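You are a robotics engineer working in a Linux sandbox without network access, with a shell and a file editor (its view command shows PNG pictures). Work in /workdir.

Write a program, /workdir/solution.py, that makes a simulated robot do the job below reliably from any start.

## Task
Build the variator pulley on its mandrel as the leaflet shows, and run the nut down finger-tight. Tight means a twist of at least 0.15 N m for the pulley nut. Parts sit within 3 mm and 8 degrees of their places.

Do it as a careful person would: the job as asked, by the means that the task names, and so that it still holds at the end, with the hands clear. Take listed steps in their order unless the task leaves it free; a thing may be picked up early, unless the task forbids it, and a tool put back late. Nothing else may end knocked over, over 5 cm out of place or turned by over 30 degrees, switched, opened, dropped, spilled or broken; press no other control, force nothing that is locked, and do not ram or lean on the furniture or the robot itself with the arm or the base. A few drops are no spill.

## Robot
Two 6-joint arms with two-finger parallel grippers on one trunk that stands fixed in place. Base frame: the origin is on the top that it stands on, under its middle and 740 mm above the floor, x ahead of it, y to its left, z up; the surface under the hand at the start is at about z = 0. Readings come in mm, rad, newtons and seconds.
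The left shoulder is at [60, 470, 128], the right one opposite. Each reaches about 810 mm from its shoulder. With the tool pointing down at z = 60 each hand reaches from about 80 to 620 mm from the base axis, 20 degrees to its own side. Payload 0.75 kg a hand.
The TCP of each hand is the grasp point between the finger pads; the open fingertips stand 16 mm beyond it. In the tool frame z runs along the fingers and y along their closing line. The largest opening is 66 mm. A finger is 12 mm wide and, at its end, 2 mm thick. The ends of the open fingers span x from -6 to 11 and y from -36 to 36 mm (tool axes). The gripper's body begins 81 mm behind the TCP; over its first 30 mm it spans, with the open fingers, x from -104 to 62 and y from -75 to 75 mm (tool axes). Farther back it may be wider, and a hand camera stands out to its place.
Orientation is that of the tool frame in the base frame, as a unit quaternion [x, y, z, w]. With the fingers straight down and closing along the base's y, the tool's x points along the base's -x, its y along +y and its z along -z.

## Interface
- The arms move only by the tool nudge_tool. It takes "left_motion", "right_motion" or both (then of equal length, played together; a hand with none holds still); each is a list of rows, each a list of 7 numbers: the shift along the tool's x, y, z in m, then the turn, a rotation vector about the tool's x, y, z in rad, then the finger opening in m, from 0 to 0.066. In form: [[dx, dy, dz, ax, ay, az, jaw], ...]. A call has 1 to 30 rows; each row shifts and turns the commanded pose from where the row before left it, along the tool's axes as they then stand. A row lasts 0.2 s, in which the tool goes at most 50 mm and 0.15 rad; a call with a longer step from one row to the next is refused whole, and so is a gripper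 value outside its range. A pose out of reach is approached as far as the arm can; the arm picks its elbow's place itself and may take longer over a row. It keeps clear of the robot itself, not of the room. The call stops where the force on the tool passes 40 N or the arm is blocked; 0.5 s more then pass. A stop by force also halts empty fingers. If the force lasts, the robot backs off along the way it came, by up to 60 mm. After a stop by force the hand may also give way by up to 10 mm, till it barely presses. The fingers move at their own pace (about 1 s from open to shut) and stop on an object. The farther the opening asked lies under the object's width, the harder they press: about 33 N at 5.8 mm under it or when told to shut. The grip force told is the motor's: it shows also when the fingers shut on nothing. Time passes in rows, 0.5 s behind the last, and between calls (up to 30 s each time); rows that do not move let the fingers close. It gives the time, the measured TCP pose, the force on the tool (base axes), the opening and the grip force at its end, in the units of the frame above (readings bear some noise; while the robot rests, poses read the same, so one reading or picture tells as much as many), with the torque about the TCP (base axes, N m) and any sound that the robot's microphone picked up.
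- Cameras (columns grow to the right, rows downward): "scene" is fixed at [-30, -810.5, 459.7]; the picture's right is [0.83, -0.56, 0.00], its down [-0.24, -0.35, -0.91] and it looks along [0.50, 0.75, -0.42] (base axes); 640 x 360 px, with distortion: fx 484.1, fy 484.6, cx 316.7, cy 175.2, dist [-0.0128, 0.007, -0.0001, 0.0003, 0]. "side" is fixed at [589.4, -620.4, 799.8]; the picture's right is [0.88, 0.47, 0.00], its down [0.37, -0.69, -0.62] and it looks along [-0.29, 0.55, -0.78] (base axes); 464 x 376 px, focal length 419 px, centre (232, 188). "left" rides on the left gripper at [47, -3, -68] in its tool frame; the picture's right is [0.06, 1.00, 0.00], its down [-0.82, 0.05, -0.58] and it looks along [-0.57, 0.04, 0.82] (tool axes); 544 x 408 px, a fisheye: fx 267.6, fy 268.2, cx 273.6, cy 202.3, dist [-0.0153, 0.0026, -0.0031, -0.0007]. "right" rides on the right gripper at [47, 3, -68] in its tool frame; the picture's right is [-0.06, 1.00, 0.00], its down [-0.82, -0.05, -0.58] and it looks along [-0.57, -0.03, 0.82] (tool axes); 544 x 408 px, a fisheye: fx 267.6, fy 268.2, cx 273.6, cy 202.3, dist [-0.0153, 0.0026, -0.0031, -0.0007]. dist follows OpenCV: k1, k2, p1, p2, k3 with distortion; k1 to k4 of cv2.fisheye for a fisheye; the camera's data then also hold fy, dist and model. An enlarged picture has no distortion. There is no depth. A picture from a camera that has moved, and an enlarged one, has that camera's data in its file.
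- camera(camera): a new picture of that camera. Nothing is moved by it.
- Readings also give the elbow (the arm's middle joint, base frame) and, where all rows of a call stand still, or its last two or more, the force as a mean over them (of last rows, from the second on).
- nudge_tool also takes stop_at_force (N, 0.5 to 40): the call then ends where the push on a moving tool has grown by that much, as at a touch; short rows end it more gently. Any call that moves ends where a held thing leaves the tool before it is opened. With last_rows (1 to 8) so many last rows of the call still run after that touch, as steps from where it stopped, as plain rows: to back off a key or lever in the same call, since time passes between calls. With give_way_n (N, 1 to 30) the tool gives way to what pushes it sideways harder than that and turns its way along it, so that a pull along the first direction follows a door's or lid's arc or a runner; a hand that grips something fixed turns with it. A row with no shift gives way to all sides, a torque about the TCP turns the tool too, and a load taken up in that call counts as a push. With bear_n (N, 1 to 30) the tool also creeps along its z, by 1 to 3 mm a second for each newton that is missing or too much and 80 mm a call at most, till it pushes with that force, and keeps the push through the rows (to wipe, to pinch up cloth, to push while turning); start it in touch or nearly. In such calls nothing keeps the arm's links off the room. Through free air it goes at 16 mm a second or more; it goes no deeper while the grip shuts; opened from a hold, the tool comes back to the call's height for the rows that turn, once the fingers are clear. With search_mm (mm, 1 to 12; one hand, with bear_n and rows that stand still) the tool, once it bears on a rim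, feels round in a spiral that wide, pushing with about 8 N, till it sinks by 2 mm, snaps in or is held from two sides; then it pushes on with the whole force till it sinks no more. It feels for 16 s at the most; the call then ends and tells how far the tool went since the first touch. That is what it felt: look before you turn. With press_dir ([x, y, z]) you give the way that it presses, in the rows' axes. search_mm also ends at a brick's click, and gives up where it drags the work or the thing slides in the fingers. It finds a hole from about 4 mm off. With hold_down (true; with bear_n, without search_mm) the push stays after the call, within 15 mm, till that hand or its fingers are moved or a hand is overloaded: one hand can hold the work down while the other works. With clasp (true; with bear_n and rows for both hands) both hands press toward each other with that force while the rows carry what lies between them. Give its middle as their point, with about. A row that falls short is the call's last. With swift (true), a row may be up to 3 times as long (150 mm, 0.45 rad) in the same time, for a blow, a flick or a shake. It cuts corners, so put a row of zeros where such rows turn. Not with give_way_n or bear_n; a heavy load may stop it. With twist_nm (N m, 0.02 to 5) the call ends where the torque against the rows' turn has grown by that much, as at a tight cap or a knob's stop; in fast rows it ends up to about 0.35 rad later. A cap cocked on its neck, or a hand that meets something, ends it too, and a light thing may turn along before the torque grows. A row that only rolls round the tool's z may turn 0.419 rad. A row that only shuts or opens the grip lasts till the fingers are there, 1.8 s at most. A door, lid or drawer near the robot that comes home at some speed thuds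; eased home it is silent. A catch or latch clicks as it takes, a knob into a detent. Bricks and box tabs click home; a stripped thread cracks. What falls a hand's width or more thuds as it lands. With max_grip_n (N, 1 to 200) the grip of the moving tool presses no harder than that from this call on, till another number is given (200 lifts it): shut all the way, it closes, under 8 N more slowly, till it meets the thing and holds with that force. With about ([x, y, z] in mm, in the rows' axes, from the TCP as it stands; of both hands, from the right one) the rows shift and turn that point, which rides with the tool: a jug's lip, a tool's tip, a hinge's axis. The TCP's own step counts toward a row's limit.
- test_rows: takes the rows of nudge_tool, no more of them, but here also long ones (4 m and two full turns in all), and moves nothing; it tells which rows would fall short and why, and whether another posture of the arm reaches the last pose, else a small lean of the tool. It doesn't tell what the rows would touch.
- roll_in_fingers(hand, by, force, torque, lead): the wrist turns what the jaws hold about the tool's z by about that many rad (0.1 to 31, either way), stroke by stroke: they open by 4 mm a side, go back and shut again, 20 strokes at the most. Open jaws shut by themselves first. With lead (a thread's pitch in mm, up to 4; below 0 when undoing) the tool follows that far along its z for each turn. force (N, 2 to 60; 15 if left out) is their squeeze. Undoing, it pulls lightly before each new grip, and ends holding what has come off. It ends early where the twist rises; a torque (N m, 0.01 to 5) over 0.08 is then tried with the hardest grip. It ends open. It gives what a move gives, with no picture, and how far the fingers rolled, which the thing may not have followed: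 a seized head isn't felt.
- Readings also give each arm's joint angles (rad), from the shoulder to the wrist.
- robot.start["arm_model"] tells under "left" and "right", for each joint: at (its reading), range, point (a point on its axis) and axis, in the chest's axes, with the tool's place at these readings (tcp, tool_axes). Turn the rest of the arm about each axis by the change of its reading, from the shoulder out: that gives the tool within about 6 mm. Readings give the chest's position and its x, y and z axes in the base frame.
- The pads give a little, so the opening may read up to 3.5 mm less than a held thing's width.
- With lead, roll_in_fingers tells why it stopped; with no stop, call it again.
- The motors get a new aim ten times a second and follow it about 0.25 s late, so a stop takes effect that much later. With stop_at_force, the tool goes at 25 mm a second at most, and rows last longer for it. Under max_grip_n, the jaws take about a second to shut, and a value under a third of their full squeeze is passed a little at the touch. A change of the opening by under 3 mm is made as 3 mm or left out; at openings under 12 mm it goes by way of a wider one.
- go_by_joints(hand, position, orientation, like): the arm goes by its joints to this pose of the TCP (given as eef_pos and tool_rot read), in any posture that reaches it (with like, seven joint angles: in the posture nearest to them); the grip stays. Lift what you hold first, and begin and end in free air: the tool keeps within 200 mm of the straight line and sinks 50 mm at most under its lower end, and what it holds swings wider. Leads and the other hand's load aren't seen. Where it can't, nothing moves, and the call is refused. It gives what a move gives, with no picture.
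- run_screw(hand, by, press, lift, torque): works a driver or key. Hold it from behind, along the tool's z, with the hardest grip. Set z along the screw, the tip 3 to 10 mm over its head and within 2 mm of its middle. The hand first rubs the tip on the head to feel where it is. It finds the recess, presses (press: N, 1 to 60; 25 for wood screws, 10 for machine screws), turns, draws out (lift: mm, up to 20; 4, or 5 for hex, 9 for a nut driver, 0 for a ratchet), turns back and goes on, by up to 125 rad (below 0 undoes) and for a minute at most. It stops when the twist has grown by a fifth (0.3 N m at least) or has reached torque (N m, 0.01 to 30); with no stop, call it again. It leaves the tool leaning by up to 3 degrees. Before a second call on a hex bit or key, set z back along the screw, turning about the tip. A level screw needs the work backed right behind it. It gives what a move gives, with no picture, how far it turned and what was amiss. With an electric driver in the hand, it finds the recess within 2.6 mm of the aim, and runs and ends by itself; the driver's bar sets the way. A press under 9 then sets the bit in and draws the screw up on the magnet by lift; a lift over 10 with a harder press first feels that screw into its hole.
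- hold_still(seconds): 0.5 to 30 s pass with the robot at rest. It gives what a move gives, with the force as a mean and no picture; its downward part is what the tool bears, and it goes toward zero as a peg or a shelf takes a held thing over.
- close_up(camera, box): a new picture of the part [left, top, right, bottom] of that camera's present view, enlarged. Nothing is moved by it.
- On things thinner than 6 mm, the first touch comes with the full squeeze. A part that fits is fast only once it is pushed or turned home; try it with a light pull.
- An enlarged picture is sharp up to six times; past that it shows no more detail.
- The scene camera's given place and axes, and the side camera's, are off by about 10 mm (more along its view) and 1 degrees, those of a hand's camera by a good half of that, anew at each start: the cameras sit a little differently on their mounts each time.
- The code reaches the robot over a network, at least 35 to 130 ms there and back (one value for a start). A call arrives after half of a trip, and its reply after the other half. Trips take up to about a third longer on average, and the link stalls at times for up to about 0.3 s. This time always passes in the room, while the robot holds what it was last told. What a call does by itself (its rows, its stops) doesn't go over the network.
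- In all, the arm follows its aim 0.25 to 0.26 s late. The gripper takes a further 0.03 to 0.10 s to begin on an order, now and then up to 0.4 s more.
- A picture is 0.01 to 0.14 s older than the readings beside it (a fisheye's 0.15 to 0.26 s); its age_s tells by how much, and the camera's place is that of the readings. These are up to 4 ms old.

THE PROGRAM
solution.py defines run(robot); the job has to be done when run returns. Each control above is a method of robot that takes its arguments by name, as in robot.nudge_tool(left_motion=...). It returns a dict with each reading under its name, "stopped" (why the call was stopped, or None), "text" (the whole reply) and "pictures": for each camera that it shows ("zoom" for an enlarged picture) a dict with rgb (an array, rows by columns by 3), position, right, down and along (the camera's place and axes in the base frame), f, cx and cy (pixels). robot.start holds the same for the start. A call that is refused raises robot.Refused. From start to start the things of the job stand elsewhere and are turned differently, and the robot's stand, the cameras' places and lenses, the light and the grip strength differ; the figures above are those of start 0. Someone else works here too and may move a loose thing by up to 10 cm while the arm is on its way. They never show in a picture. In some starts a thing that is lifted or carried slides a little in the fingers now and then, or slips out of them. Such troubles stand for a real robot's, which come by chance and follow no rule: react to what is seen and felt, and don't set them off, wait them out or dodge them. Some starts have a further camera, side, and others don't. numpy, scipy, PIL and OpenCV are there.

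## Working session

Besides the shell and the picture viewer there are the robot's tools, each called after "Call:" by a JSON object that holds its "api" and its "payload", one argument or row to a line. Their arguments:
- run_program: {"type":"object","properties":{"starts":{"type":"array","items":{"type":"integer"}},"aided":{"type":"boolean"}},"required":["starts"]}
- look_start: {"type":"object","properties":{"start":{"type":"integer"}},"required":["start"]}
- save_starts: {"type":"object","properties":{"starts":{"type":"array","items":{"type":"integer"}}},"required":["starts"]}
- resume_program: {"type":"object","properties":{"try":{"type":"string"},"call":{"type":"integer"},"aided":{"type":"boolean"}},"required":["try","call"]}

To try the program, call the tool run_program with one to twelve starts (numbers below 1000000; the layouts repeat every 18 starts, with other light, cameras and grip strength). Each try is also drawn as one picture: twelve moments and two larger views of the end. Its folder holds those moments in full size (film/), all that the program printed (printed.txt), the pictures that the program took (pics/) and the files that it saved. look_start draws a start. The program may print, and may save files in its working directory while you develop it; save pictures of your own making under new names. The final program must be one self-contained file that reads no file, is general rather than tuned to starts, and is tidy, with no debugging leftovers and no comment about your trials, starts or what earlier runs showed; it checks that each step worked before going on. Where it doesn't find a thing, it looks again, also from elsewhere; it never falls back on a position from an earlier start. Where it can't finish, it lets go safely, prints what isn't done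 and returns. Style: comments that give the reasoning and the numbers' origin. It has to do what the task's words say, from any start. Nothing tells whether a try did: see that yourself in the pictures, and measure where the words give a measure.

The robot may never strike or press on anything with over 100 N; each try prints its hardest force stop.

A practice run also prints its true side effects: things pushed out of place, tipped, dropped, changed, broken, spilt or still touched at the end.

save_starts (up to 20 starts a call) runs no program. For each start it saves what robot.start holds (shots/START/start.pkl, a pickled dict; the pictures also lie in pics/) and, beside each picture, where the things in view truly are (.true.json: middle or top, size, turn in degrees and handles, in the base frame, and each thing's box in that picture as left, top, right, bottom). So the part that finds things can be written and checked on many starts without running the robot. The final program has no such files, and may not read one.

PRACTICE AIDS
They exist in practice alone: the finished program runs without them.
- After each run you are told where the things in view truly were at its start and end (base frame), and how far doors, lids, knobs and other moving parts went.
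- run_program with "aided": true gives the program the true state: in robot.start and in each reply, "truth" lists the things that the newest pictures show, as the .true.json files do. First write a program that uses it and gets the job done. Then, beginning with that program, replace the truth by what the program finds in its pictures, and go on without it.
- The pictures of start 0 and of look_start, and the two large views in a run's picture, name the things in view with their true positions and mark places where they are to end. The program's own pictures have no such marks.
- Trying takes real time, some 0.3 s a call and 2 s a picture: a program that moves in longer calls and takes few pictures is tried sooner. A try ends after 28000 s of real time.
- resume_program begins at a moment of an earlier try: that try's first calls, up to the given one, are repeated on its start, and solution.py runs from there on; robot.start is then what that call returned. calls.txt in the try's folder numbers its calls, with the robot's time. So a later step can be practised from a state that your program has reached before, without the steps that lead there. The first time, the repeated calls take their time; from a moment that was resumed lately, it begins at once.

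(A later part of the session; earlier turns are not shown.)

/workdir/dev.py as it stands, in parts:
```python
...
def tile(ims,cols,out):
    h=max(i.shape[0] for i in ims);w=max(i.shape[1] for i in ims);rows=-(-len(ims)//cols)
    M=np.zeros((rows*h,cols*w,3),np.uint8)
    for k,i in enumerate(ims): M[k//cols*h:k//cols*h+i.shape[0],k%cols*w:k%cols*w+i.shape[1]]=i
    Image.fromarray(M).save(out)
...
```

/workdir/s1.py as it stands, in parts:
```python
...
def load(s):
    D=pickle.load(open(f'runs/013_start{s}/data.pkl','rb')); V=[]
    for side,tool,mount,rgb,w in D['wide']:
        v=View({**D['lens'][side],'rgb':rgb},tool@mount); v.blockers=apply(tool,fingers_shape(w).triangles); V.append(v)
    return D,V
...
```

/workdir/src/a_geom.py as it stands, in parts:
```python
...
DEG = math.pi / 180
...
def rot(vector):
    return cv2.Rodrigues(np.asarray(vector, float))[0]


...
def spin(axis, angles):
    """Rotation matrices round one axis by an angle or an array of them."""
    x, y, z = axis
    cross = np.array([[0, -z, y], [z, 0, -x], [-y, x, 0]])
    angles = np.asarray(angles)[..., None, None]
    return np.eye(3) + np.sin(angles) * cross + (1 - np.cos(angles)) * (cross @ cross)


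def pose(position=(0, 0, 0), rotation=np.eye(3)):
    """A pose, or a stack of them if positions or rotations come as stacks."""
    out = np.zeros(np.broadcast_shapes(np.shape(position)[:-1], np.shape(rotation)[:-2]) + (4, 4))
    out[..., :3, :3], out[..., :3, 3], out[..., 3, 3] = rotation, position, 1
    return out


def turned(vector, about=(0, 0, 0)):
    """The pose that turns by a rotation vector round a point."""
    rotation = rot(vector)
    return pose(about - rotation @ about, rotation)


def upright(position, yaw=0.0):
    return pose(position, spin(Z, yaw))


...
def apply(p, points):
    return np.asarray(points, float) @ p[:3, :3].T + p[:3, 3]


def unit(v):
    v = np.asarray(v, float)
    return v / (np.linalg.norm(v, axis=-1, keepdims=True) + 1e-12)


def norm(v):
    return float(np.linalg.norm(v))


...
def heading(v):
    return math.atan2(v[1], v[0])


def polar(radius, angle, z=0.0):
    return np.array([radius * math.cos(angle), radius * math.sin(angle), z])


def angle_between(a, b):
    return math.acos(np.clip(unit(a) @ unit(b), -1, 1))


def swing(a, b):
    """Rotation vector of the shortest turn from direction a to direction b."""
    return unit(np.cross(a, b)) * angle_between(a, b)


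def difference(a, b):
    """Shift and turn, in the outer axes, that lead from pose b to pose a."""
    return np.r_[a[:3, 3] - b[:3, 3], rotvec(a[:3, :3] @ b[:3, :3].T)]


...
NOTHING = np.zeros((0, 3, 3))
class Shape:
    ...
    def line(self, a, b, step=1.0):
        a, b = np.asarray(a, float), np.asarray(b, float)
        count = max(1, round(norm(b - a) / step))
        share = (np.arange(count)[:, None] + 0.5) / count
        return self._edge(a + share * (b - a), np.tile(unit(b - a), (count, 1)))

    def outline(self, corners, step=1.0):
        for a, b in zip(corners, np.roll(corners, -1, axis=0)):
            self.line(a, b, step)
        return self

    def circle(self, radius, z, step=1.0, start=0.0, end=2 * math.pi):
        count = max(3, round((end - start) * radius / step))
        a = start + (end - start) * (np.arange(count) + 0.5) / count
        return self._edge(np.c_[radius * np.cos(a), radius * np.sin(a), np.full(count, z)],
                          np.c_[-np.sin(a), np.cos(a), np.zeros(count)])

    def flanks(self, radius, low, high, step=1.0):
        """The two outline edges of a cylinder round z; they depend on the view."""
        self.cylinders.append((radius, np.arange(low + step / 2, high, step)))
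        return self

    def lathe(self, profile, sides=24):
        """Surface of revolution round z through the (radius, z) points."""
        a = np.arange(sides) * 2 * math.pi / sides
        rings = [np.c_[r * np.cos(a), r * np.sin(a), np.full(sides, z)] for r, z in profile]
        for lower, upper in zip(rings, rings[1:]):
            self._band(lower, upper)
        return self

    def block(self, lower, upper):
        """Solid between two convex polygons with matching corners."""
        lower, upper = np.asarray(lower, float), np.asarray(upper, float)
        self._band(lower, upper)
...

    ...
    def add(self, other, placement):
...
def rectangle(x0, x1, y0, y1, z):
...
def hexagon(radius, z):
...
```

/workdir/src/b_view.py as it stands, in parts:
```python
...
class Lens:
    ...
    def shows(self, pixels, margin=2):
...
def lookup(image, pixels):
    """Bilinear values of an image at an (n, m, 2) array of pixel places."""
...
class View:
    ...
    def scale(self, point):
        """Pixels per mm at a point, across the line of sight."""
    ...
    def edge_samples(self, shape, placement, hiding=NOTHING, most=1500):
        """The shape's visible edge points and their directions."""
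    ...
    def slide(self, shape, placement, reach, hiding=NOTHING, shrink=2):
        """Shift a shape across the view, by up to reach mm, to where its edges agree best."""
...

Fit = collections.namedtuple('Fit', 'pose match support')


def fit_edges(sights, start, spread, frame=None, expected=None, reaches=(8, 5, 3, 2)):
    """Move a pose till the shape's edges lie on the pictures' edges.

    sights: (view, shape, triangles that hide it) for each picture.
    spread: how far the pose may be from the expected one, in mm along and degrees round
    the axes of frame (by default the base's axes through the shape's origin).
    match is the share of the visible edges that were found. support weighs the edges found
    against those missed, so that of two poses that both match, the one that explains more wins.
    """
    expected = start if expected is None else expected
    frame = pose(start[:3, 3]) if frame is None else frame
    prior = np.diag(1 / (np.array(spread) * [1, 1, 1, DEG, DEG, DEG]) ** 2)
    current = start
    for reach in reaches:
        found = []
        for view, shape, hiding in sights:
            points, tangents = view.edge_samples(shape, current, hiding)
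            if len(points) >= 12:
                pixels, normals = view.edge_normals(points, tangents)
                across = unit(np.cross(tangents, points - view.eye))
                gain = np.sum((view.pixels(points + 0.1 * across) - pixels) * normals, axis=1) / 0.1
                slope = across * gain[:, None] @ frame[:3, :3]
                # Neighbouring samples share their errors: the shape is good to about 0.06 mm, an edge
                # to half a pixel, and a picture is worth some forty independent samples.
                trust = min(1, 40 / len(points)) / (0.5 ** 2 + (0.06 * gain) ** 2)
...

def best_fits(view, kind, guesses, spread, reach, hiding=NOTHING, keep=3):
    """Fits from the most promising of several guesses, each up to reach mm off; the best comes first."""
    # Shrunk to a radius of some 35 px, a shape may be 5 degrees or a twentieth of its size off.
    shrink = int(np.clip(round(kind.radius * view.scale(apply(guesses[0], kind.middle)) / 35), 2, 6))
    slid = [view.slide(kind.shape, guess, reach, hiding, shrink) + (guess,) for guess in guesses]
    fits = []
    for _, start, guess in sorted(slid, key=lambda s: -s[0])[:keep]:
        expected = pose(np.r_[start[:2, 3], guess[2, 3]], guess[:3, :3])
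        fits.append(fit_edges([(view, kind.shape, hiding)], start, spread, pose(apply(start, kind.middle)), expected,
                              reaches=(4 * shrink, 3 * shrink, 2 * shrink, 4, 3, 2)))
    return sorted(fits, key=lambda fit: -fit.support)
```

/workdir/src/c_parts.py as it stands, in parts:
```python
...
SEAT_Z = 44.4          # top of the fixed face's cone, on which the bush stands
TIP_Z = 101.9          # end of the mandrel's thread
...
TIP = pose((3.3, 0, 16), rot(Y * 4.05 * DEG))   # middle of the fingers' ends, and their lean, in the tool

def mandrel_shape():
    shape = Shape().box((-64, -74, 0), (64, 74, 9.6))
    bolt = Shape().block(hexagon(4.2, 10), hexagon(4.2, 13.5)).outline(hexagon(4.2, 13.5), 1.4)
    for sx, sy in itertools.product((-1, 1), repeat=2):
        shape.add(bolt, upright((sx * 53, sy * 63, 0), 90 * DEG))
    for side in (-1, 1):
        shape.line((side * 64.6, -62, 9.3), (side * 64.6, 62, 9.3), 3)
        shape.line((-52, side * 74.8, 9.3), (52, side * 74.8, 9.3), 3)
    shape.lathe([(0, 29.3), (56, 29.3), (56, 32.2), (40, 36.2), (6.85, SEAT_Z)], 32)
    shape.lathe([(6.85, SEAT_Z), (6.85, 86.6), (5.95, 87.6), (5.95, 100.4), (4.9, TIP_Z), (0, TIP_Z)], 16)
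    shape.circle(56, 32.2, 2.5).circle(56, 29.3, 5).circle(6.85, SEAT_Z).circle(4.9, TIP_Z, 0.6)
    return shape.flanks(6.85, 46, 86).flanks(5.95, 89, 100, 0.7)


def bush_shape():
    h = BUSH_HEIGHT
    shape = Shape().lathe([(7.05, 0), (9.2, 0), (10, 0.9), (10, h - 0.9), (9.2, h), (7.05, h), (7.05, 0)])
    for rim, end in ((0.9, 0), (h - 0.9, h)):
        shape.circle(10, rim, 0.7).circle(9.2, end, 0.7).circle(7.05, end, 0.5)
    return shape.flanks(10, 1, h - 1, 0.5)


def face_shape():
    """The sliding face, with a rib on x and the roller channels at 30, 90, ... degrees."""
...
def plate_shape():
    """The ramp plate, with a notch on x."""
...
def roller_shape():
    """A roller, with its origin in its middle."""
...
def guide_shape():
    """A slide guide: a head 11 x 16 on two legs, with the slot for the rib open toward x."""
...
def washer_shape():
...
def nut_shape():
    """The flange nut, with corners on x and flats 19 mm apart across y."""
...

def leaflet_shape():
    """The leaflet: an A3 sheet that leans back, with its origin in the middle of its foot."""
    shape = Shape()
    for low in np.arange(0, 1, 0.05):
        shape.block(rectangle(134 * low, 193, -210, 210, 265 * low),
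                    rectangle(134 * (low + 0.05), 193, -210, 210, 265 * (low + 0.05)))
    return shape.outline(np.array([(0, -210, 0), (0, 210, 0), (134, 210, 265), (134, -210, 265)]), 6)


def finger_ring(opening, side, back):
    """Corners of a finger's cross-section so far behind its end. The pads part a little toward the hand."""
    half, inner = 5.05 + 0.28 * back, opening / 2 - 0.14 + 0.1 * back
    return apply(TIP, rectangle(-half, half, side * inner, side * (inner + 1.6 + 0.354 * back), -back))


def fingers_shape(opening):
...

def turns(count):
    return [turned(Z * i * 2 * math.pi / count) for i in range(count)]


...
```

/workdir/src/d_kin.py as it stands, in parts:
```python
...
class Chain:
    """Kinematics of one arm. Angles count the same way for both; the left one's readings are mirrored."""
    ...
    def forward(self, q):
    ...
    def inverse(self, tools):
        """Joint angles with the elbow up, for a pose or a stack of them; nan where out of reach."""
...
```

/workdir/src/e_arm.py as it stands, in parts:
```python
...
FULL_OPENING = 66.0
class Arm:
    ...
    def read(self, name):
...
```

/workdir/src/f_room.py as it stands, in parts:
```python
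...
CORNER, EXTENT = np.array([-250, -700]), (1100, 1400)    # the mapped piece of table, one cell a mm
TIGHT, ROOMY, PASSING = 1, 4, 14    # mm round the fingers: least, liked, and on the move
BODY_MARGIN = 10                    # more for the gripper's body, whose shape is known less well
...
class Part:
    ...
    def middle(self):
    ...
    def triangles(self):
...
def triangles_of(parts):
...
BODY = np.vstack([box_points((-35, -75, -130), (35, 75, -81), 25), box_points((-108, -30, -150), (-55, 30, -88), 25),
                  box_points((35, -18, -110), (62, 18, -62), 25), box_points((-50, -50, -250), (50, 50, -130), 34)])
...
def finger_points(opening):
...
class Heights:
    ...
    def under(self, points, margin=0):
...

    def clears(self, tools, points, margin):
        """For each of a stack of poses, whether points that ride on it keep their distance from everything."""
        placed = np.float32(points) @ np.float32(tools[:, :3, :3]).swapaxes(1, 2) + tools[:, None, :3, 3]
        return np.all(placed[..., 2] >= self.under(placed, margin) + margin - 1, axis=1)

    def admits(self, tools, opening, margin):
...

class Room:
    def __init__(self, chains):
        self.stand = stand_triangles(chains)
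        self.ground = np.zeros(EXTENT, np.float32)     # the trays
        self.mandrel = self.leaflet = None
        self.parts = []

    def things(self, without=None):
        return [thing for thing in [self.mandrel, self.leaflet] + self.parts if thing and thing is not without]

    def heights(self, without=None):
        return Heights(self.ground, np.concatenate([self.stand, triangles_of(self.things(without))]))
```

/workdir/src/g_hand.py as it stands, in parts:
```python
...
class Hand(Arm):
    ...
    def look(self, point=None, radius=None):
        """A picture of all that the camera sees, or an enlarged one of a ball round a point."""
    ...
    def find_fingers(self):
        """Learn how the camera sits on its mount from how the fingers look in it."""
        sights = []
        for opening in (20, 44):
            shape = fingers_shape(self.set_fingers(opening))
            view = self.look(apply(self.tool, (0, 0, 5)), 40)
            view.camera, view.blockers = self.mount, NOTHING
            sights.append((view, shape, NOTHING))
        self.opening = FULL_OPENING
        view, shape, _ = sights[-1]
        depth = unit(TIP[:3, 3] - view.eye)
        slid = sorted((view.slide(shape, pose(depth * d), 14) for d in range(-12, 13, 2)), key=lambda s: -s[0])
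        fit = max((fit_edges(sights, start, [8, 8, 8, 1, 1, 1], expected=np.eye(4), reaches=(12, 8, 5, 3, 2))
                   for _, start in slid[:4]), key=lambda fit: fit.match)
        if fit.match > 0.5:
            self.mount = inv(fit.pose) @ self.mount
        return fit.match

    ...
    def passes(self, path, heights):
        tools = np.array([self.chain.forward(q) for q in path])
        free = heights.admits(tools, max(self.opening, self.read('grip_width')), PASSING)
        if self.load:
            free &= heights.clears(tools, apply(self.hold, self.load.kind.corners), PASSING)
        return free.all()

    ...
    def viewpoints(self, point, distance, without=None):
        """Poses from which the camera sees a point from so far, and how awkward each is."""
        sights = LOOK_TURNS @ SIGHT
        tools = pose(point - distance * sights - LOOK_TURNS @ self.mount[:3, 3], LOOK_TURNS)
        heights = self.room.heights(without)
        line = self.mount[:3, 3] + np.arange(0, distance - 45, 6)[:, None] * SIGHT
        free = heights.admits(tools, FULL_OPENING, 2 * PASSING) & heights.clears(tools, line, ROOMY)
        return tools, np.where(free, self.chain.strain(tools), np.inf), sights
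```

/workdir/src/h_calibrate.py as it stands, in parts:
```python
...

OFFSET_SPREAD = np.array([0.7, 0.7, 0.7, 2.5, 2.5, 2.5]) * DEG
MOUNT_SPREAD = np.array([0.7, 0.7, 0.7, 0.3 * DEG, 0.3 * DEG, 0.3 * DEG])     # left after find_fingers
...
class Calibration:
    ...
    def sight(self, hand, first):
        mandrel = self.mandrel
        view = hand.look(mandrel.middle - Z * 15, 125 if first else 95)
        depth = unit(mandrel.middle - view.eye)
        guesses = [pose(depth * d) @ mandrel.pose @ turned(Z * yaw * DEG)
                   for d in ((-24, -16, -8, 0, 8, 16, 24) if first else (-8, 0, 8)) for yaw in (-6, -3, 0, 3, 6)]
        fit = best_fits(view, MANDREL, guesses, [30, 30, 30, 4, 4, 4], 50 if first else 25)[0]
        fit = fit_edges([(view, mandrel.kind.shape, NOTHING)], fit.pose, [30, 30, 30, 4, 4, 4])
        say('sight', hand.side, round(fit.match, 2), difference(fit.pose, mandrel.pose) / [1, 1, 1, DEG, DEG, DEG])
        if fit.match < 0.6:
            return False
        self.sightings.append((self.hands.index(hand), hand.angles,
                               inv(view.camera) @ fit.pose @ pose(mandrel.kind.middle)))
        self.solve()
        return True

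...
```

View /workdir/v/a.png

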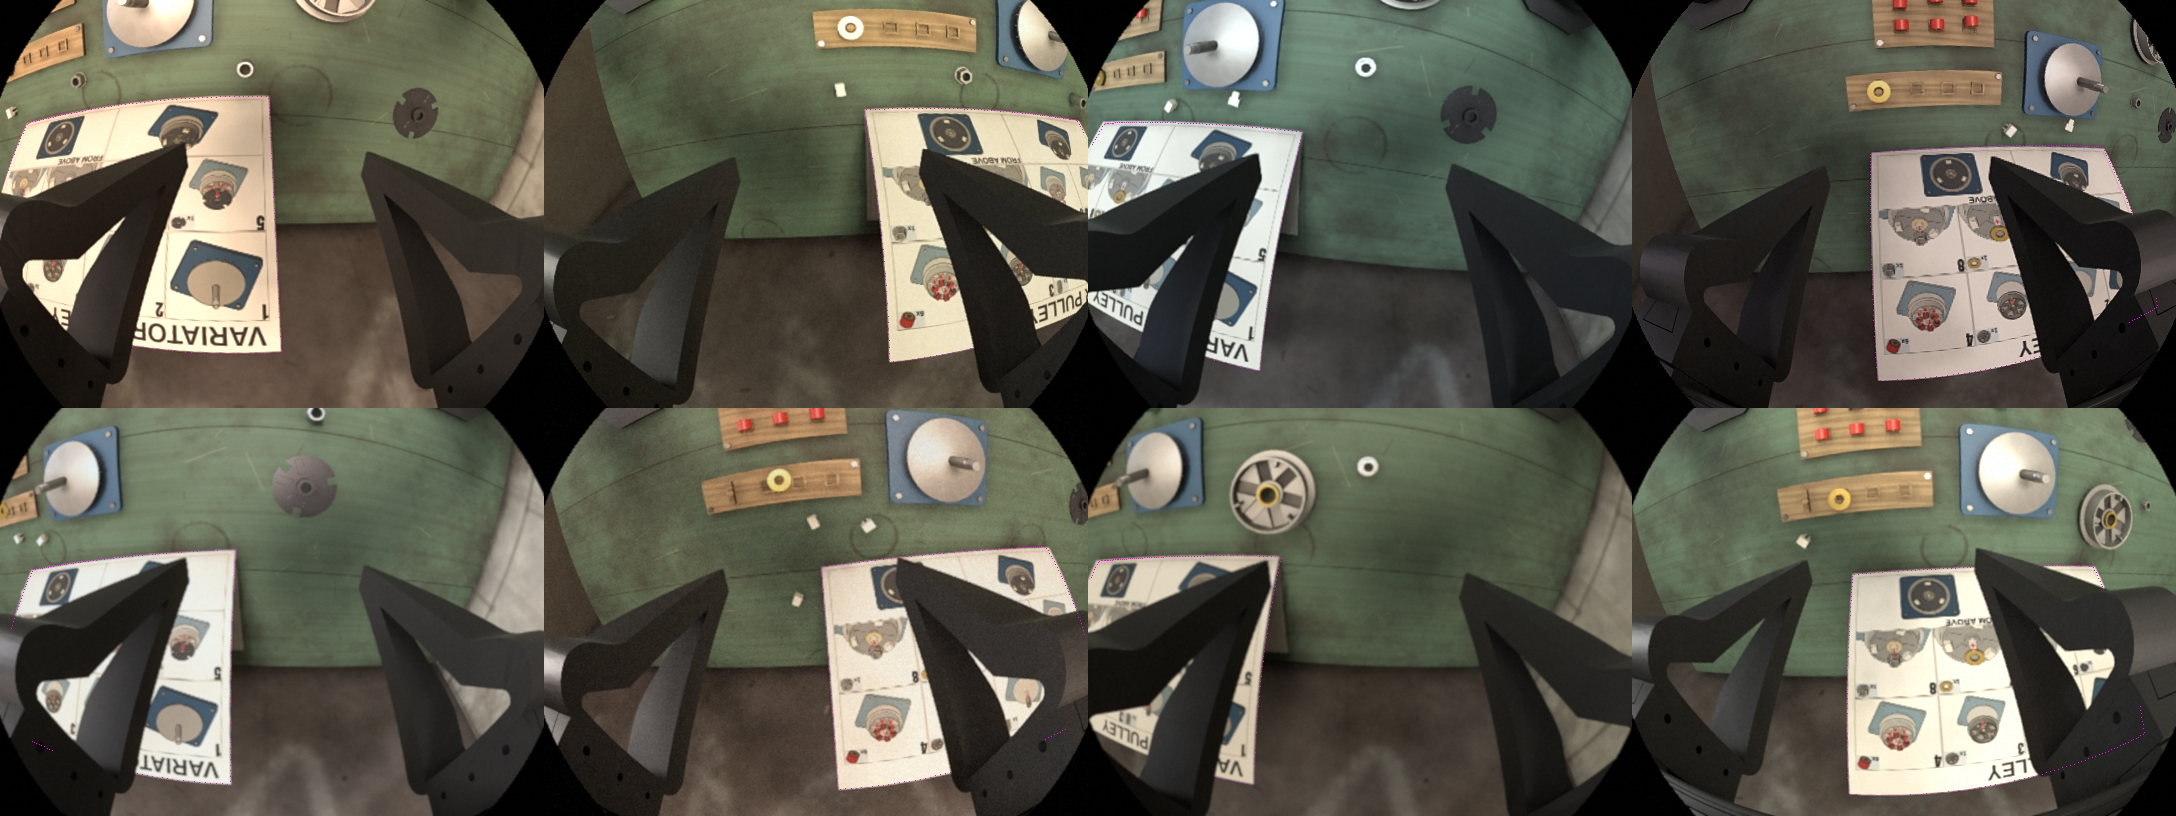

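```bash
cd /workdir && python3 - <<'E'
p='src/b_view.py'; s=open(p).read()
s=s.replace("Fit = collections.namedtuple('Fit', 'pose match support')","""Fit = collections.namedtuple('Fit', 'pose match support')
# A shape in a picture, the triangles that hide it, and its pose on the body that is being fitted.
Sight = collections.namedtuple('Sight', 'view shape hiding offset', defaults=(NOTHING, np.eye(4)))""")
s=s.replace("    sights: (view, shape, triangles that hide it) for each picture.\n","")
s=s.replace('''        for view, shape, hiding in sights:
            points, tangents = view.edge_samples(shape, current, hiding)''','''        for view, shape, hiding, offset in sights:
            points, tangents = view.edge_samples(shape, current @ offset, hiding)''')
a=s.index('def best_fits')
s=s[:a]+'''def best_fits(view, kind, guesses, spread, reach, hiding=NOTHING, keep=3, frame=None):
    """Fits from the most promising of several guesses, each up to reach mm off; the best comes first."""
    # Shrunk to a radius of some 35 px, a shape may be 5 degrees or a twentieth of its size off.
    shrink = int(np.clip(round(kind.radius * view.scale(apply(guesses[0], kind.middle)) / 35), 2, 6))
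    slid = [view.slide(kind.shape, guess, reach, hiding, shrink) + (guess,) for guess in guesses]
    fits = []
    for _, start, guess in sorted(slid, key=lambda s: -s[0])[:keep]:
        fits.append(fit_edges([Sight(view, kind.shape, hiding)], start, spread,
                              pose(apply(start, kind.middle)) if frame is None else frame, guess,
                              reaches=(4 * shrink, 3 * shrink, 2 * shrink, 4, 3, 2)))
    return sorted(fits, key=lambda fit: -fit.support)
'''
open(p,'w').write(s)

p='src/g_hand.py'; s=open(p).read()
s=s.replace("sights.append((view, shape, NOTHING))","sights.append(Sight(view, shape))").replace("view, shape, _ = sights[-1]\n        ","")
open(p,'w').write(s)
p='src/h_calibrate.py'; s=open(p).read()
s=s.replace("[(view, mandrel.kind.shape, NOTHING)]","[Sight(view, MANDREL.shape)]")
s=s.replace("/ [1, 1, 1, DEG, DEG, DEG])\n","/ [1, 1, 1, DEG, DEG, DEG])  # DBG\n")
s=s.replace("mandrel.middle - Z * 15","mandrel.middle - Z * 20")
s=s.replace("np.array([0.7, 0.7, 0.7, 2.5, 2.5, 2.5])","np.array([1.0, 0.6, 0.6, 2.5, 2.5, 2.5])")
open(p,'w').write(s)

p='src/c_parts.py'; s=open(p).read()
a=s.index('def mandrel_shape'); b=s.index('def bush_shape')
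s=s[:a]+'''def post_shape():
    """The round part of the mandrel: the fixed face, the shaft and its thread."""
    shape = Shape().lathe([(0, 29.3), (56, 29.3), (56, 32.2), (40, 36.2), (6.85, SEAT_Z)], 32)
    shape.lathe([(6.85, SEAT_Z), (6.85, 86.6), (5.95, 87.6), (5.95, 100.4), (4.9, TIP_Z), (0, TIP_Z)], 16)
    shape.circle(56, 32.2, 2.5).circle(56, 29.3, 5).circle(6.85, SEAT_Z).circle(4.9, TIP_Z, 0.6)
    return shape.flanks(6.85, 46, 86).flanks(5.95, 89, 100, 0.7)


def mandrel_shape():
    """The whole mandrel. Its blue base has edges only, because parts may stand on it."""
    shape = post_shape()
    bolt = Shape().block(hexagon(4.2, 10), hexagon(4.2, 13.5)).outline(hexagon(4.2, 13.5), 1.4)
    for sx, sy in itertools.product((-1, 1), repeat=2):
        shape.add(bolt, upright((sx * 53, sy * 63, 0), 90 * DEG))
    for side in (-1, 1):
        shape.line((side * 64.6, -62, 9.3), (side * 64.6, 62, 9.3), 3)
        shape.line((-52, side * 74.8, 9.3), (52, side * 74.8, 9.3), 3)
    return shape


'''+s[b:]
a=s.index('def leaflet_shape'); b=s.index('def finger_ring')
s=s[:a]+'''def leaflet_shape():
    """The leaflet: an A3 sheet that leans back on a prop, with its origin in the middle of its foot."""
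    shape = Shape()
    for low in np.arange(0, 1, 0.04):
        shape.block(rectangle(145 * low + 0.5, 193, -211, 211, 267 * low),
                    rectangle(145 * (low + 0.04) + 0.5, 193, -211, 211, 267 * (low + 0.04)))
    return shape.outline(np.array([(0, -211, 0), (0, 211, 0), (145, 211, 267), (145, -211, 267)]), 6)


'''+s[b:]
a=s.index('def turns(')
s=s[:a]+'''def grips(point, width, tilts, closings=(Y,), along=TIP[0, 3], deeper=0.0):
    """Tool poses in a part's frame, each with the width that it holds.

    The fingers come from the part's top, tilted by so many degrees round the closing line.
    Their ends meet the point (or go a little deeper) at that place along the tool's x.
    """
    turns = [spin(closing, tilt * DEG) @ np.column_stack([np.cross(closing, -Z), closing, -Z])
             for closing in closings for tilt in tilts]
    return [(pose(point, turn) @ pose((-along, 0, deeper - TIP[2, 3])), width) for turn in turns]


class Kind:
    """What is known of one sort of part.

    rests: the directions in the part that can point up when it lies still; the first is as built in.
    order: in how many turns round its z it looks the same (0 if it is round).
    ends: whether it is the same with its ends swapped.
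    slack: how much higher than planned the fingers may come to rest and still get hold of it.
    """

    def __init__(self, name, count, shape, rests, order, holds=(), ends=False, slack=2.0):
        self.name, self.count, self.shape, self.order, self.ends, self.slack = name, count, shape, order, ends, slack
        self.rests = unit(rests)
        self.grips, self.widths = np.array([g for g, _ in holds]), np.array([w for _, w in holds])
        self.corners = np.unique(shape.triangles.reshape(-1, 3).round(2), axis=0)
        self.middle = Z * (self.corners[:, 2].min() + self.corners[:, 2].max()) / 2
        self.radius = float(np.linalg.norm(self.corners - self.middle, axis=1).max())
        self.symmetries = upright((0, 0, 0), np.linspace(0, 2 * math.pi, order or 24, endpoint=False))
        if ends:
            self.symmetries = np.concatenate([self.symmetries, self.symmetries @ turned(Y * math.pi, self.middle)])

    def resting(self, up, place, step):
        """The unlike poses, step apart in yaw, with that direction up and the middle over a place on the ground."""
        if abs(up[2]) > 0.999:
            period = 2 * math.pi / self.order if self.order else step
        else:
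            period = math.pi if self.ends and not up[2] else 2 * math.pi
        tipped = rot(swing(up, Z)) if up[2] > -0.999 else rot(Y * math.pi)
        height = -((self.corners - self.middle) @ tipped[2]).min()
        turns = spin(Z, np.arange(0, period - 1e-6, step)) @ tipped
        return pose(place + Z * height - turns @ self.middle, turns)

    def mismatch(self, a, b):
        """How far apart two poses of such a part are, in mm at its middle and in rad."""
        shift = norm(apply(a, self.middle) - apply(b, self.middle))
        if self.order:
            return shift, min(norm(difference(a @ same, b)[3:]) for same in self.symmetries)
        angle = angle_between(a[:3, 2], b[:3, 2])
        return shift, min(angle, math.pi - angle) if self.ends else angle


ROUND_HUB = [polar(1, i * 15 * DEG) for i in range(8)]     # a third of a turn is all that differs
ALL_ROUND = range(-180, 180, 10)
# The fingers' ends go where they stay 2 mm or more above whatever the part stands on or in.
BUSH = Kind('steel bush', 1, bush_shape(), [Z, X], 0, grips(Z * 22, 20, range(-56, 57, 7)), ends=True)
FACE = Kind('sliding face', 1, face_shape(), [Z], 3, grips(Z * 26, 28, range(-30, 31, 6), ROUND_HUB))
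ROLLER = Kind('roller', 6, roller_shape(), [X, Z], 0, ends=True,
              holds=[(pose(X * 2.5, spin(Y, 90 * DEG) @ spin(Z, 0) @ np.column_stack([-Y, -X, -Z])
                           @ np.eye(3)) @ pose(-TIP[:3, 3]), 14)] + grips(0 * Z, 18, range(-90, 91, 10), deeper=2))
PLATE = Kind('ramp plate', 1, plate_shape(), [Z], 3, grips(Z * 5.8, 24, range(-30, 31, 6), ROUND_HUB))
GUIDE = Kind('slide guide', 3, guide_shape(), [Z, X, -X, (0, 1, 0.36), (0, -1, 0.36), -Z], 1,
             grips(Z * 14.5, 16, ALL_ROUND, (Y, -Y)) + grips(Z * 14.5, 11, ALL_ROUND, (X, -X)))
WASHER = Kind('washer', 1, washer_shape(), [Z, (0.18, 0, 1)], 0, grips(-Z, 30, range(-20, 21, 8)), ends=True, slack=5.5)
# The nut is held on the roll axis, so that it can be turned. Corners and flange serve to set it upright.
NUT = Kind('nut', 1, nut_shape(), [Z, (0, 1, -0.21), -Z], 6,
           grips(Z * 6, 19, (0, -4, 4, -8, 8, *range(-45, 46, 15)), along=0) + grips(Z * 8, 21.9, range(-60, 61, 10), (X,))
           + grips(Z * 1, 25, range(120, 241, 10), (X,), deeper=2))
KINDS = [BUSH, FACE, ROLLER, PLATE, GUIDE, WASHER, NUT]     # in the leaflet's order
MANDREL = Kind('mandrel', 1, mandrel_shape(), [Z], 2)
LEAFLET = Kind('leaflet', 1, leaflet_shape(), [Z], 1)
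POST = post_shape()
'''
s=s.replace('''              holds=[(pose(X * 2.5, spin(Y, 90 * DEG) @ spin(Z, 0) @ np.column_stack([-Y, -X, -Z])
                           @ np.eye(3)) @ pose(-TIP[:3, 3]), 14)] + grips(0 * Z, 18, range(-90, 91, 10), deeper=2))''','''              holds=[(pose(X * 2.5, np.column_stack([-Y, Z, -X])) @ pose(-TIP[:3, 3]), 14)]
              + grips(0 * Z, 18, range(-90, 91, 10), deeper=2))''')
open(p,'w').write(s)

p='src/f_room.py'; s=open(p).read()
a=s.index('    def clears'); b=s.index('class Room')
s=s[:a]+'''    def overlap(self, tools, points, margin):
        """For each of a stack of poses, how much it has to rise for points that ride on it to keep their distance."""
        placed = np.float32(points) @ np.float32(tools[:, :3, :3]).swapaxes(1, 2) + np.float32(tools[:, None, :3, 3])
        return np.max(self.under(placed, margin) + margin - 1 - placed[..., 2], axis=1)

    def hand_overlap(self, tools, opening, margin):
        return np.maximum(self.overlap(tools, finger_points(round(opening)), margin),
                          self.overlap(tools, BODY, margin + BODY_MARGIN))


'''+s[b:]
s=s.replace("# the trays","# the trays, the mandrel's base and the walls")
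s+='''
    def built(self, kind=None):
        return [part for part in self.parts if part.built and kind in (None, part.kind)]

    def loose(self, kind):
        return [part for part in self.parts if not part.built and part.kind is kind]
'''
open(p,'w').write(s)
p='src/g_hand.py'; s=open(p).read()
s=s.replace('''        free = heights.admits(tools, max(self.opening, self.read('grip_width')), PASSING)
        if self.load:
            free &= heights.clears(tools, apply(self.hold, self.load.kind.corners), PASSING)
        return free.all()''','''        if self.load and heights.overlap(tools, apply(self.hold, self.load.kind.corners), PASSING).max() > 0:
            return False
        return heights.hand_overlap(tools, max(self.opening, self.read('grip_width')), PASSING).max() <= 0''')
s=s.replace('''        free = heights.admits(tools, FULL_OPENING, 2 * PASSING) & heights.clears(tools, line, ROOMY)
''','''        free = np.maximum(heights.hand_overlap(tools, FULL_OPENING, 2 * PASSING), heights.overlap(tools, line, ROOMY)) <= 0
''')
open(p,'w').write(s)
E
cat > src/i_chart.py <<'E'


# --------------------------------------------------------------------------
# Wide pictures laid flat on the table, to see roughly where things are.
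# --------------------------------------------------------------------------

CELL, CHART_Z = 2, 10.0    # mm; the plane is at half a small part's height
CELLS = np.stack(np.meshgrid(*(c + np.arange(0, e, CELL) for c, e in zip(CORNER, EXTENT)), CHART_Z, indexing='ij'),
                 axis=-1)[:, :, 0]
UNSEEN, TABLE, WOOD, BLUE, RED, BRASS, GREY, WHITE = range(8)
Blob = collections.namedtuple('Blob', 'place size colour doubt')


def disc(radius):
    return cv2.getStructuringElement(cv2.MORPH_ELLIPSE, (2 * round(radius / CELL) + 1,) * 2)


def paint(polygons):
    """The cells under polygons given in the base frame."""
    mask = np.zeros(CELLS.shape[:2], np.uint8)
    for corners in np.int32(np.round((polygons[..., :2] - CORNER)[..., ::-1] * 16 / CELL)):
        cv2.fillConvexPoly(mask, corners, 1, shift=4)
    return mask


class Chart:
    def __init__(self, hand):
        self.hand, self.angles, self.view = hand, hand.angles, hand.look()
        self.lay_flat()

    def lay_flat(self):
        """Sort each cell by its colour. Colours count against the table's, which takes out the light's cast."""
        hand, view = self.hand, self.view
        tool = hand.chain.forward(self.angles + hand.chain.offsets)
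        view.camera = tool @ hand.mount
        view.blockers = apply(tool, fingers_shape(FULL_OPENING).triangles)
        pixels = view.pixels(CELLS)
        (left, row), (right, _) = view.pixels(apply(tool, [(-6, -29, 16), (-6, 29, 16)]))
        self.steepness = -unit(CELLS - view.eye)[..., 2]
        seen = view.lens.shows(pixels) & (self.steepness > 0.5)
        seen &= (pixels[..., 1] < row) | ((pixels[..., 0] > left) & (pixels[..., 0] < right))
        tone = lookup(np.log(cv2.GaussianBlur(np.float32(view.rgb), (0, 0), 0.8) + 6), pixels)
        pale = (tone[..., 0] + tone[..., 2]) / 2 - tone[..., 1]       # how little green there is in it
        tone -= np.median(tone[seen & (pale <= np.percentile(pale[seen], 35))], axis=0)
        pale, warm = (tone[..., 0] + tone[..., 2]) / 2 - tone[..., 1], tone[..., 0] - tone[..., 2]
        # Stains on the table are pale by up to 0.07, bare metal and paper by 0.15 to 0.2.
        self.colours = np.select([~seen, (pale > 0.3) & (warm > 0.5), (warm > 0.35) & (pale < 0.05), warm > 0.33,
                                  (warm < -0.35) & (tone[..., 0] < 0.3), pale < 0.1, tone[..., 1] > 0.2],
                                 [UNSEEN, RED, BRASS, WOOD, BLUE, TABLE, WHITE], GREY)

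    def covered(self, triangles):
        """The cells that these triangles stand in front of."""
        eye = self.view.eye
        drop = np.maximum(eye[2] - triangles[..., 2:], 40)
        return paint(eye + (triangles - eye) * (eye[2] - CHART_Z) / drop)

    def blobs(self, known):
        """Patches that are neither the table, a tray nor one of the known things."""
        free = cv2.dilate(self.covered(known), disc(6)) == 0
        near_edge = cv2.dilate(np.uint8((self.colours == UNSEEN) | ~free), disc(2)) > 0
        for colour, mask in ((RED, self.colours == RED), (BRASS, self.colours == BRASS), (GREY, self.colours >= GREY)):
            mask = cv2.morphologyEx(cv2.morphologyEx(np.uint8(mask & free), cv2.MORPH_CLOSE, disc(2)), cv2.MORPH_OPEN, disc(2))
            count, labels, stats, middles = cv2.connectedComponentsWithStats(mask)
            for i in range(1, count):
                area, size = stats[i, 4] * CELL ** 2, stats[i, 2:4].max() * CELL
                # From a guide seen end on to the sliding face seen aslant; stains and cracks are long and thin.
                if area > max(110, 0.25 * size ** 2) and size < 170:
                    cell = tuple(np.int32(np.round(middles[i][::-1])))
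                    doubt = (1 - self.steepness[cell]) + near_edge[labels == i].any() + 2 * (area < 170)
                    yield Blob(CELLS[cell], size, colour, doubt)


def mosaic(charts):
    """Each cell's colour from the chart that sees it most steeply."""
    best = np.argmax([np.where(chart.colours == UNSEEN, 0, chart.steepness) for chart in charts], axis=0)
    return np.take_along_axis(np.array([chart.colours for chart in charts]), best[None], 0)[0]


def find_pattern(mask, pattern, yaws):
    """How well, and at what pose, a pattern of wanted (1) and unwanted (-1) cells fits best."""
    mask = np.float32(mask[::2, ::2])
    offsets = np.stack(np.meshgrid(*[np.arange(-66, 67) * 2 * CELL] * 2, 0, indexing='ij'), axis=-1)[:, :, 0]
    best = 0.0, None
    for yaw in yaws:
        x, y, _ = np.moveaxis(offsets @ spin(Z, yaw), -1, 0)
        weights = np.float32(pattern(x, y))
        score = cv2.filter2D(mask, -1, weights / np.sum(weights > 0), borderType=cv2.BORDER_CONSTANT)
        if score.max() > best[0]:
            best = score.max(), upright(CELLS[::2, ::2].reshape(-1, 3)[score.argmax()] * (1, 1, 0), yaw)
    return best


def base_pattern(x, y):
    """The mandrel's blue base, with the fixed face over its middle."""
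    outside, radius = np.maximum(abs(x) - 64, abs(y) - 74), np.hypot(x, y)
    return 1.0 * ((outside < 0) & (radius > 56)) - (radius < 40) - ((outside > 2) & (outside < 16))


def foot_pattern(x, y):
    """The leaflet's lower margin, with bare table before it and beside it."""
    return (1.0 * ((x > 0) & (x < 24) & (abs(y) < 208)) - ((x < 0) & (x > -20) & (abs(y) < 208))
            - ((x > 0) & (x < 40) & (abs(y) > 220) & (abs(y) < 255)))


def ground_heights(charts, mandrel):
    """Heights of what parts may stand on, and of the walls round the table."""
    colours = mosaic(charts)
    trays = cv2.morphologyEx(np.uint8(np.isin(colours, (WOOD, RED, BRASS))), cv2.MORPH_CLOSE, disc(8))
    trays = cv2.morphologyEx(trays, cv2.MORPH_OPEN, disc(12))
    # A tray is 8 mm thick, and its cradles and pockets, 4 mm higher, lie away from its edges.
    ground = trays * np.minimum(7 + 0.25 * CELL * cv2.distanceTransform(trays, cv2.DIST_L2, 5), 12)
    ground = np.maximum(ground, 9.6 * paint(apply(mandrel.pose, rectangle(-65, 65, -75, 75, 0))[None]))
    table = cv2.morphologyEx(np.uint8(colours == TABLE), cv2.MORPH_OPEN, disc(16))
    inside = cv2.fillConvexPoly(np.zeros_like(table), cv2.convexHull(cv2.findNonZero(table)), 1)
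    ground[(inside == 0) & (CELLS[..., 0] > 100)] = 600      # behind the robot the table ends in the open
    return np.float32(np.kron(ground, np.ones((CELL, CELL))))
E
cat > t.py <<'E'
from s3 import *
st=pickle.load(open('shots/0/start.pkl','rb'))
class H: pass
def charts(s,noise=False):
    D,V=load(s); C=[]
    for v,(side,tool,mount,rgb,w) in zip(V,D['wide']):
        h=H(); h.chain=Chain(st,side); h.mount=mount; h.angles=h.chain.inverse(tool); h.look=lambda v=v:v; h.side=side
        if noise: h.chain.offsets=np.array([1,.5,-.5,3,-3,3])*DEG*(1 if side=='left' else -1)
        C.append(Chart(h))
    return D,C
if __name__=='__main__':
  ims=[]
  PAL=np.uint8([(0,0,0),(60,110,60),(170,120,60),(40,80,200),(255,0,0),(255,220,0),(130,130,130),(255,255,255)])
  for s in S:
    D,C=charts(s,True); t0=time.time()
    for cs in (C[:4],C[4:]):
        m=mosaic(cs); a=find_pattern(m==BLUE,base_pattern,np.arange(-90,90,4)*DEG); b=find_pattern(m==WHITE,foot_pattern,np.arange(-40,41,2)*DEG)
        print(s,'base %.2f'%a[0],a[1][:2,3]-D['mandrel'][:2,3],heading(a[1][:,0])/DEG,'leaf %.2f'%b[0],b[1][:2,3],heading(b[1][:,0])/DEG)
    D,C=charts(s); m=mosaic(C); l=[t for t in D['truth'] if t['name']=='leaflet'][0]
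    b=find_pattern(m==WHITE,foot_pattern,np.arange(-40,41,2)*DEG)
    f=fit_edges([Sight(c.view,LEAFLET.shape) for c in C],b[1],[15,15,1,.3,.3,3],reaches=(16,10,6,4))
    print('  leaflet',b[0],b[1][:2,3],f.pose[:3,3],heading(f.pose[:,0])/DEG,f.match,l['centre'],l['yaw'],time.time()-t0)
    room=Room([C[0].hand.chain,C[4].hand.chain]); room.mandrel=Part(MANDREL,D['mandrel']); room.leaflet=Part(LEAFLET,f.pose); g=ground_heights(C,room.mandrel)
    im=PAL[m]; im[g[::2,::2]>100]//=2; t0=time.time()
    B=[b for c in C for b in c.blobs(np.concatenate([room.stand,triangles_of(room.things())]))]; print(len(B),time.time()-t0)
    for b in B:
        d=min(norm(b.place[:2]-t['centre'][:2]) for t in D['truth'])
        cv2.circle(im,tuple(np.int32((b.place[:2]-CORNER)/2)[::-1].tolist()),int(b.size/4)+2,(0,255,255) if d<15 else (255,0,255))
        if d>15: print('   false',b.place[:2],b.size,b.colour,round(b.doubt,1))
    for t in D['truth']:
        k=[round(float(b.doubt),1) for b in B if norm(b.place[:2]-t['centre'][:2])<15]
        if t['name']!='leaflet' and (len(k)<2 or min(k)>.5): print('   weak',t['name'],t['centre'],k)
    ims.append(im[::-1,::-1][20:480].copy())
  tile(ims,3,'v/a.png')
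E
cp t.py s4.py; OMP_NUM_THREADS=1 python3 s4.py
```

```text
19 base 0.36 [33.86  4.39] -2.0 leaf 0.82 [ 518. -112.] -6.0
19 base 0.56 [ -2.14 -43.61] 2.0 leaf 0.54 [ 474. -164.] 0.0
  leaflet 0.6035313 [ 482. -112.] [ 485.81 -113.62    2.41] -3.694661132279518 0.8500111045650666 [576.0, -120.0, 133.0] -94.0 6.71478796005249
71 0.10490942001342773
   false [ 396. -182.] 36 6 0.4
   false [566. 438.] 144 6 1.3
   false [214. -64.] 34 5 0.2
   false [234. -54.] 134 6 1.2
   false [ 272. -194.] 16 6 3.4
   false [432.  30.] 84 6 1.2
   false [456. -36.] 26 6 1.3
   false [ 302. -276.] 34 4 0.4
   false [220. -62.] 32 5 0.2
   false [ 268. -192.] 20 6 2.4
   false [324.  16.] 26 6 1.2
   false [ 402. -180.] 14 6 2.1
   false [284.  98.] 54 6 1.3
   false [ 272. -194.] 14 6 2.0
   false [ 400. -180.] 16 6 2.1
   false [ 272. -194.] 16 6 2.1
   false [ 400. -180.] 22 6 0.2
   false [ 402. -180.] 16 6 2.3
25 base 0.50 [558.29  61.65] -22.0 leaf 0.76 [402.  20.] 0.0
25 base 0.48 [  2.29 -54.35] 2.0 leaf 0.74 [358. -16.] 2.0
  leaflet 0.81359226 [370.  24.] [372.69  29.58   2.34] 0.7477536014361943 0.8314642934098566 [471.0, 30.0, 133.0] -89.0 5.991637945175171
64 0.10872030258178711
   false [244. -28.] 20 6 0.2
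   false [274. 146.] 58 6 1.0
   false [114. -44.] 20 6 0.2
   false [196. 162.] 16 6 3.0
   false [244. -28.] 18 6 0.2
   false [354. 448.] 130 6 1.3
   false [116. -42.] 18 6 0.2
   false [246. -28.] 14 6 2.1
   false [ 282. -232.] 14 6 2.0
   false [116. -42.] 14 6 2.1
   false [ 198. -188.] 14 6 2.0
   false [244. -28.] 16 6 2.2
   false [342. 234.] 24 6 0.4
   false [ -82. -608.] 24 6 1.4
   false [216. 284.] 104 6 1.4
   false [222. -38.] 152 6 1.2
   weak slide guide [-45.0, -60.0, 10.0] []
27 base 0.45 [35.77  3.05] 2.0 leaf 0.83 [570.   4.] -2.0
27 base 0.52 [-12.23 -48.95] 2.0 leaf 0.57 [518. -36.] 0.0
  leaflet 0.80194175 [526.   8.] [534.5   14.12  -1.89] -0.9790611531613667 0.7185543677197419 [627.0, 2.0, 133.0] -91.0 5.909772872924805
85 0.11207461357116699
   false [398. -74.] 18 6 2.3
   false [270. -90.] 18 6 2.2
   false [396. -72.] 18 6 2.2
   false [454. 122.] 24 6 3.1
   false [-98. 622.] 70 6 1.4
   false [398. -74.] 16 6 2.1
   false [430. 312.] 40 6 1.5
   false [ 702. -418.] 160 6 1.4
   false [ 782. -274.] 152 6 1.5
   false [250. 158.] 32 5 1.3
   false [416. 338.] 78 6 1.5
   false [398. -74.] 18 6 2.1
   false [254. 162.] 32 5 0.3
   false [ 168. -428.] 24 6 3.1
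   false [376. -32.] 82 6 1.2
   false [400. 322.] 46 6 1.5
   false [394. -74.] 20 6 2.2
   false [ 344. -202.] 20 4 0.2
   false [254. 166.] 34 5 1.4
   false [ 216. -672.] 58 6 1.4
   false [ 236. -366.] 100 6 1.2
30 base 0.37 [31.54  6.32] -2.0 leaf 0.78 [438. -64.] -2.0
30 base 0.48 [ -4.46 -49.68] -2.0 leaf 0.78 [398. -96.] 2.0
  leaflet 0.823301 [402. -56.] [406.77 -53.84   2.45] -0.34298807582500945 0.7820939798047747 [504.0, -53.0, 133.0] -90.0 5.996181011199951
75 0.11491560935974121
   false [588. 450.] 112 6 1.4
   false [292. -78.] 16 6 2.2
   false [ 586. -396.] 92 6 1.3
   false [ 250. -236.] 14 6 2.0
   false [298. -76.] 16 6 2.1
   false [354. 364.] 70 6 1.5
   false [ 446. -374.] 108 6 1.2
   false [176. 278.] 34 5 0.4
   false [334. -46.] 118 6 1.2
   false [340. 352.] 74 6 1.5
   false [ 696. -348.] 126 6 1.5
   false [178. 276.] 34 5 0.4
   false [ -84. -652.] 24 6 1.4
   false [ 670. -352.] 136 6 1.5
   weak steel bush [45.0, 324.0, 17.0] [0.1]
   weak slide guide [367.0, 57.0, 6.0] [1.1, 1.1, 1.2, 1.2, 1.2]
31 base 0.47 [33.64  7.83] -2.0 leaf 0.75 [462. -40.] 2.0
31 base 0.29 [ -6.36 -44.17] 2.0 leaf 0.74 [414. -76.] 6.0
  leaflet 0.77207065 [422. -24.] [426.48 -24.9    0.71] 3.8301579905121064 0.7808844472605478 [527.0, -19.0, 133.0] -86.0 5.984158039093018
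70 0.11171507835388184
   false [604. 444.] 112 6 1.4
   false [ 288. -184.] 28 6 1.3
   false [ 254. -116.] 88 6 1.0
   false [ 256. -234.] 18 6 2.0
   false [ 290. -180.] 22 6 0.0
   false [336. 240.] 28 6 1.4
   false [136. 124.] 118 6 1.3
   false [ 160. -192.] 14 6 2.0
   false [ 230. -138.] 24 6 2.1
   false [310. 262.] 80 6 0.4
   false [ 290. -178.] 22 6 0.1
   false [120. 152.] 34 5 0.3
   false [ 160. -192.] 14 6 2.0
   false [212. -74.] 132 6 1.1
   false [224. 298.] 32 6 0.4
   false [ 288. -180.] 24 6 0.1
35 base 0.51 [31.92  5.06] -2.0 leaf 0.79 [462. -92.] -2.0
35 base 0.28 [ -4.08 -42.94] -2.0 leaf 0.47 [506.  32.] -18.0
  leaflet 0.55145633 [426. -84.] [431.23 -80.99   1.52] 0.3821145912843002 0.7782357366129267 [532.0, -84.0, 133.0] -90.0 5.874629974365234
72 0.1244359016418457
   false [360. 116.] 118 6 1.1
   false [614. 474.] 106 6 1.4
   false [356. 118.] 24 5 0.2
   false [184. -92.] 22 6 0.3
   false [188. -90.] 22 6 0.3
   false [342. 150.] 130 6 1.2
   false [342. 146.] 36 5 0.3
   false [ 562. -434.] 128 6 1.3
   false [338. 142.] 32 5 0.3
   false [ 252. -112.] 78 6 1.0
   false [338. 136.] 138 6 0.3
   false [ 294. -176.] 18 6 0.0
   false [ 164. -188.] 14 6 2.0
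   false [320. 136.] 134 6 1.3
   false [ 292. -174.] 14 6 2.1
   false [ 694. -386.] 122 6 1.5
   false [ 166. -398.] 96 6 1.1
   false [ 162. -190.] 14 6 2.0
   false [ 292. -176.] 18 6 2.1
   false [ 666. -384.] 130 6 1.5
   weak steel bush [186.0, -75.0, 17.0] [0.1]
```

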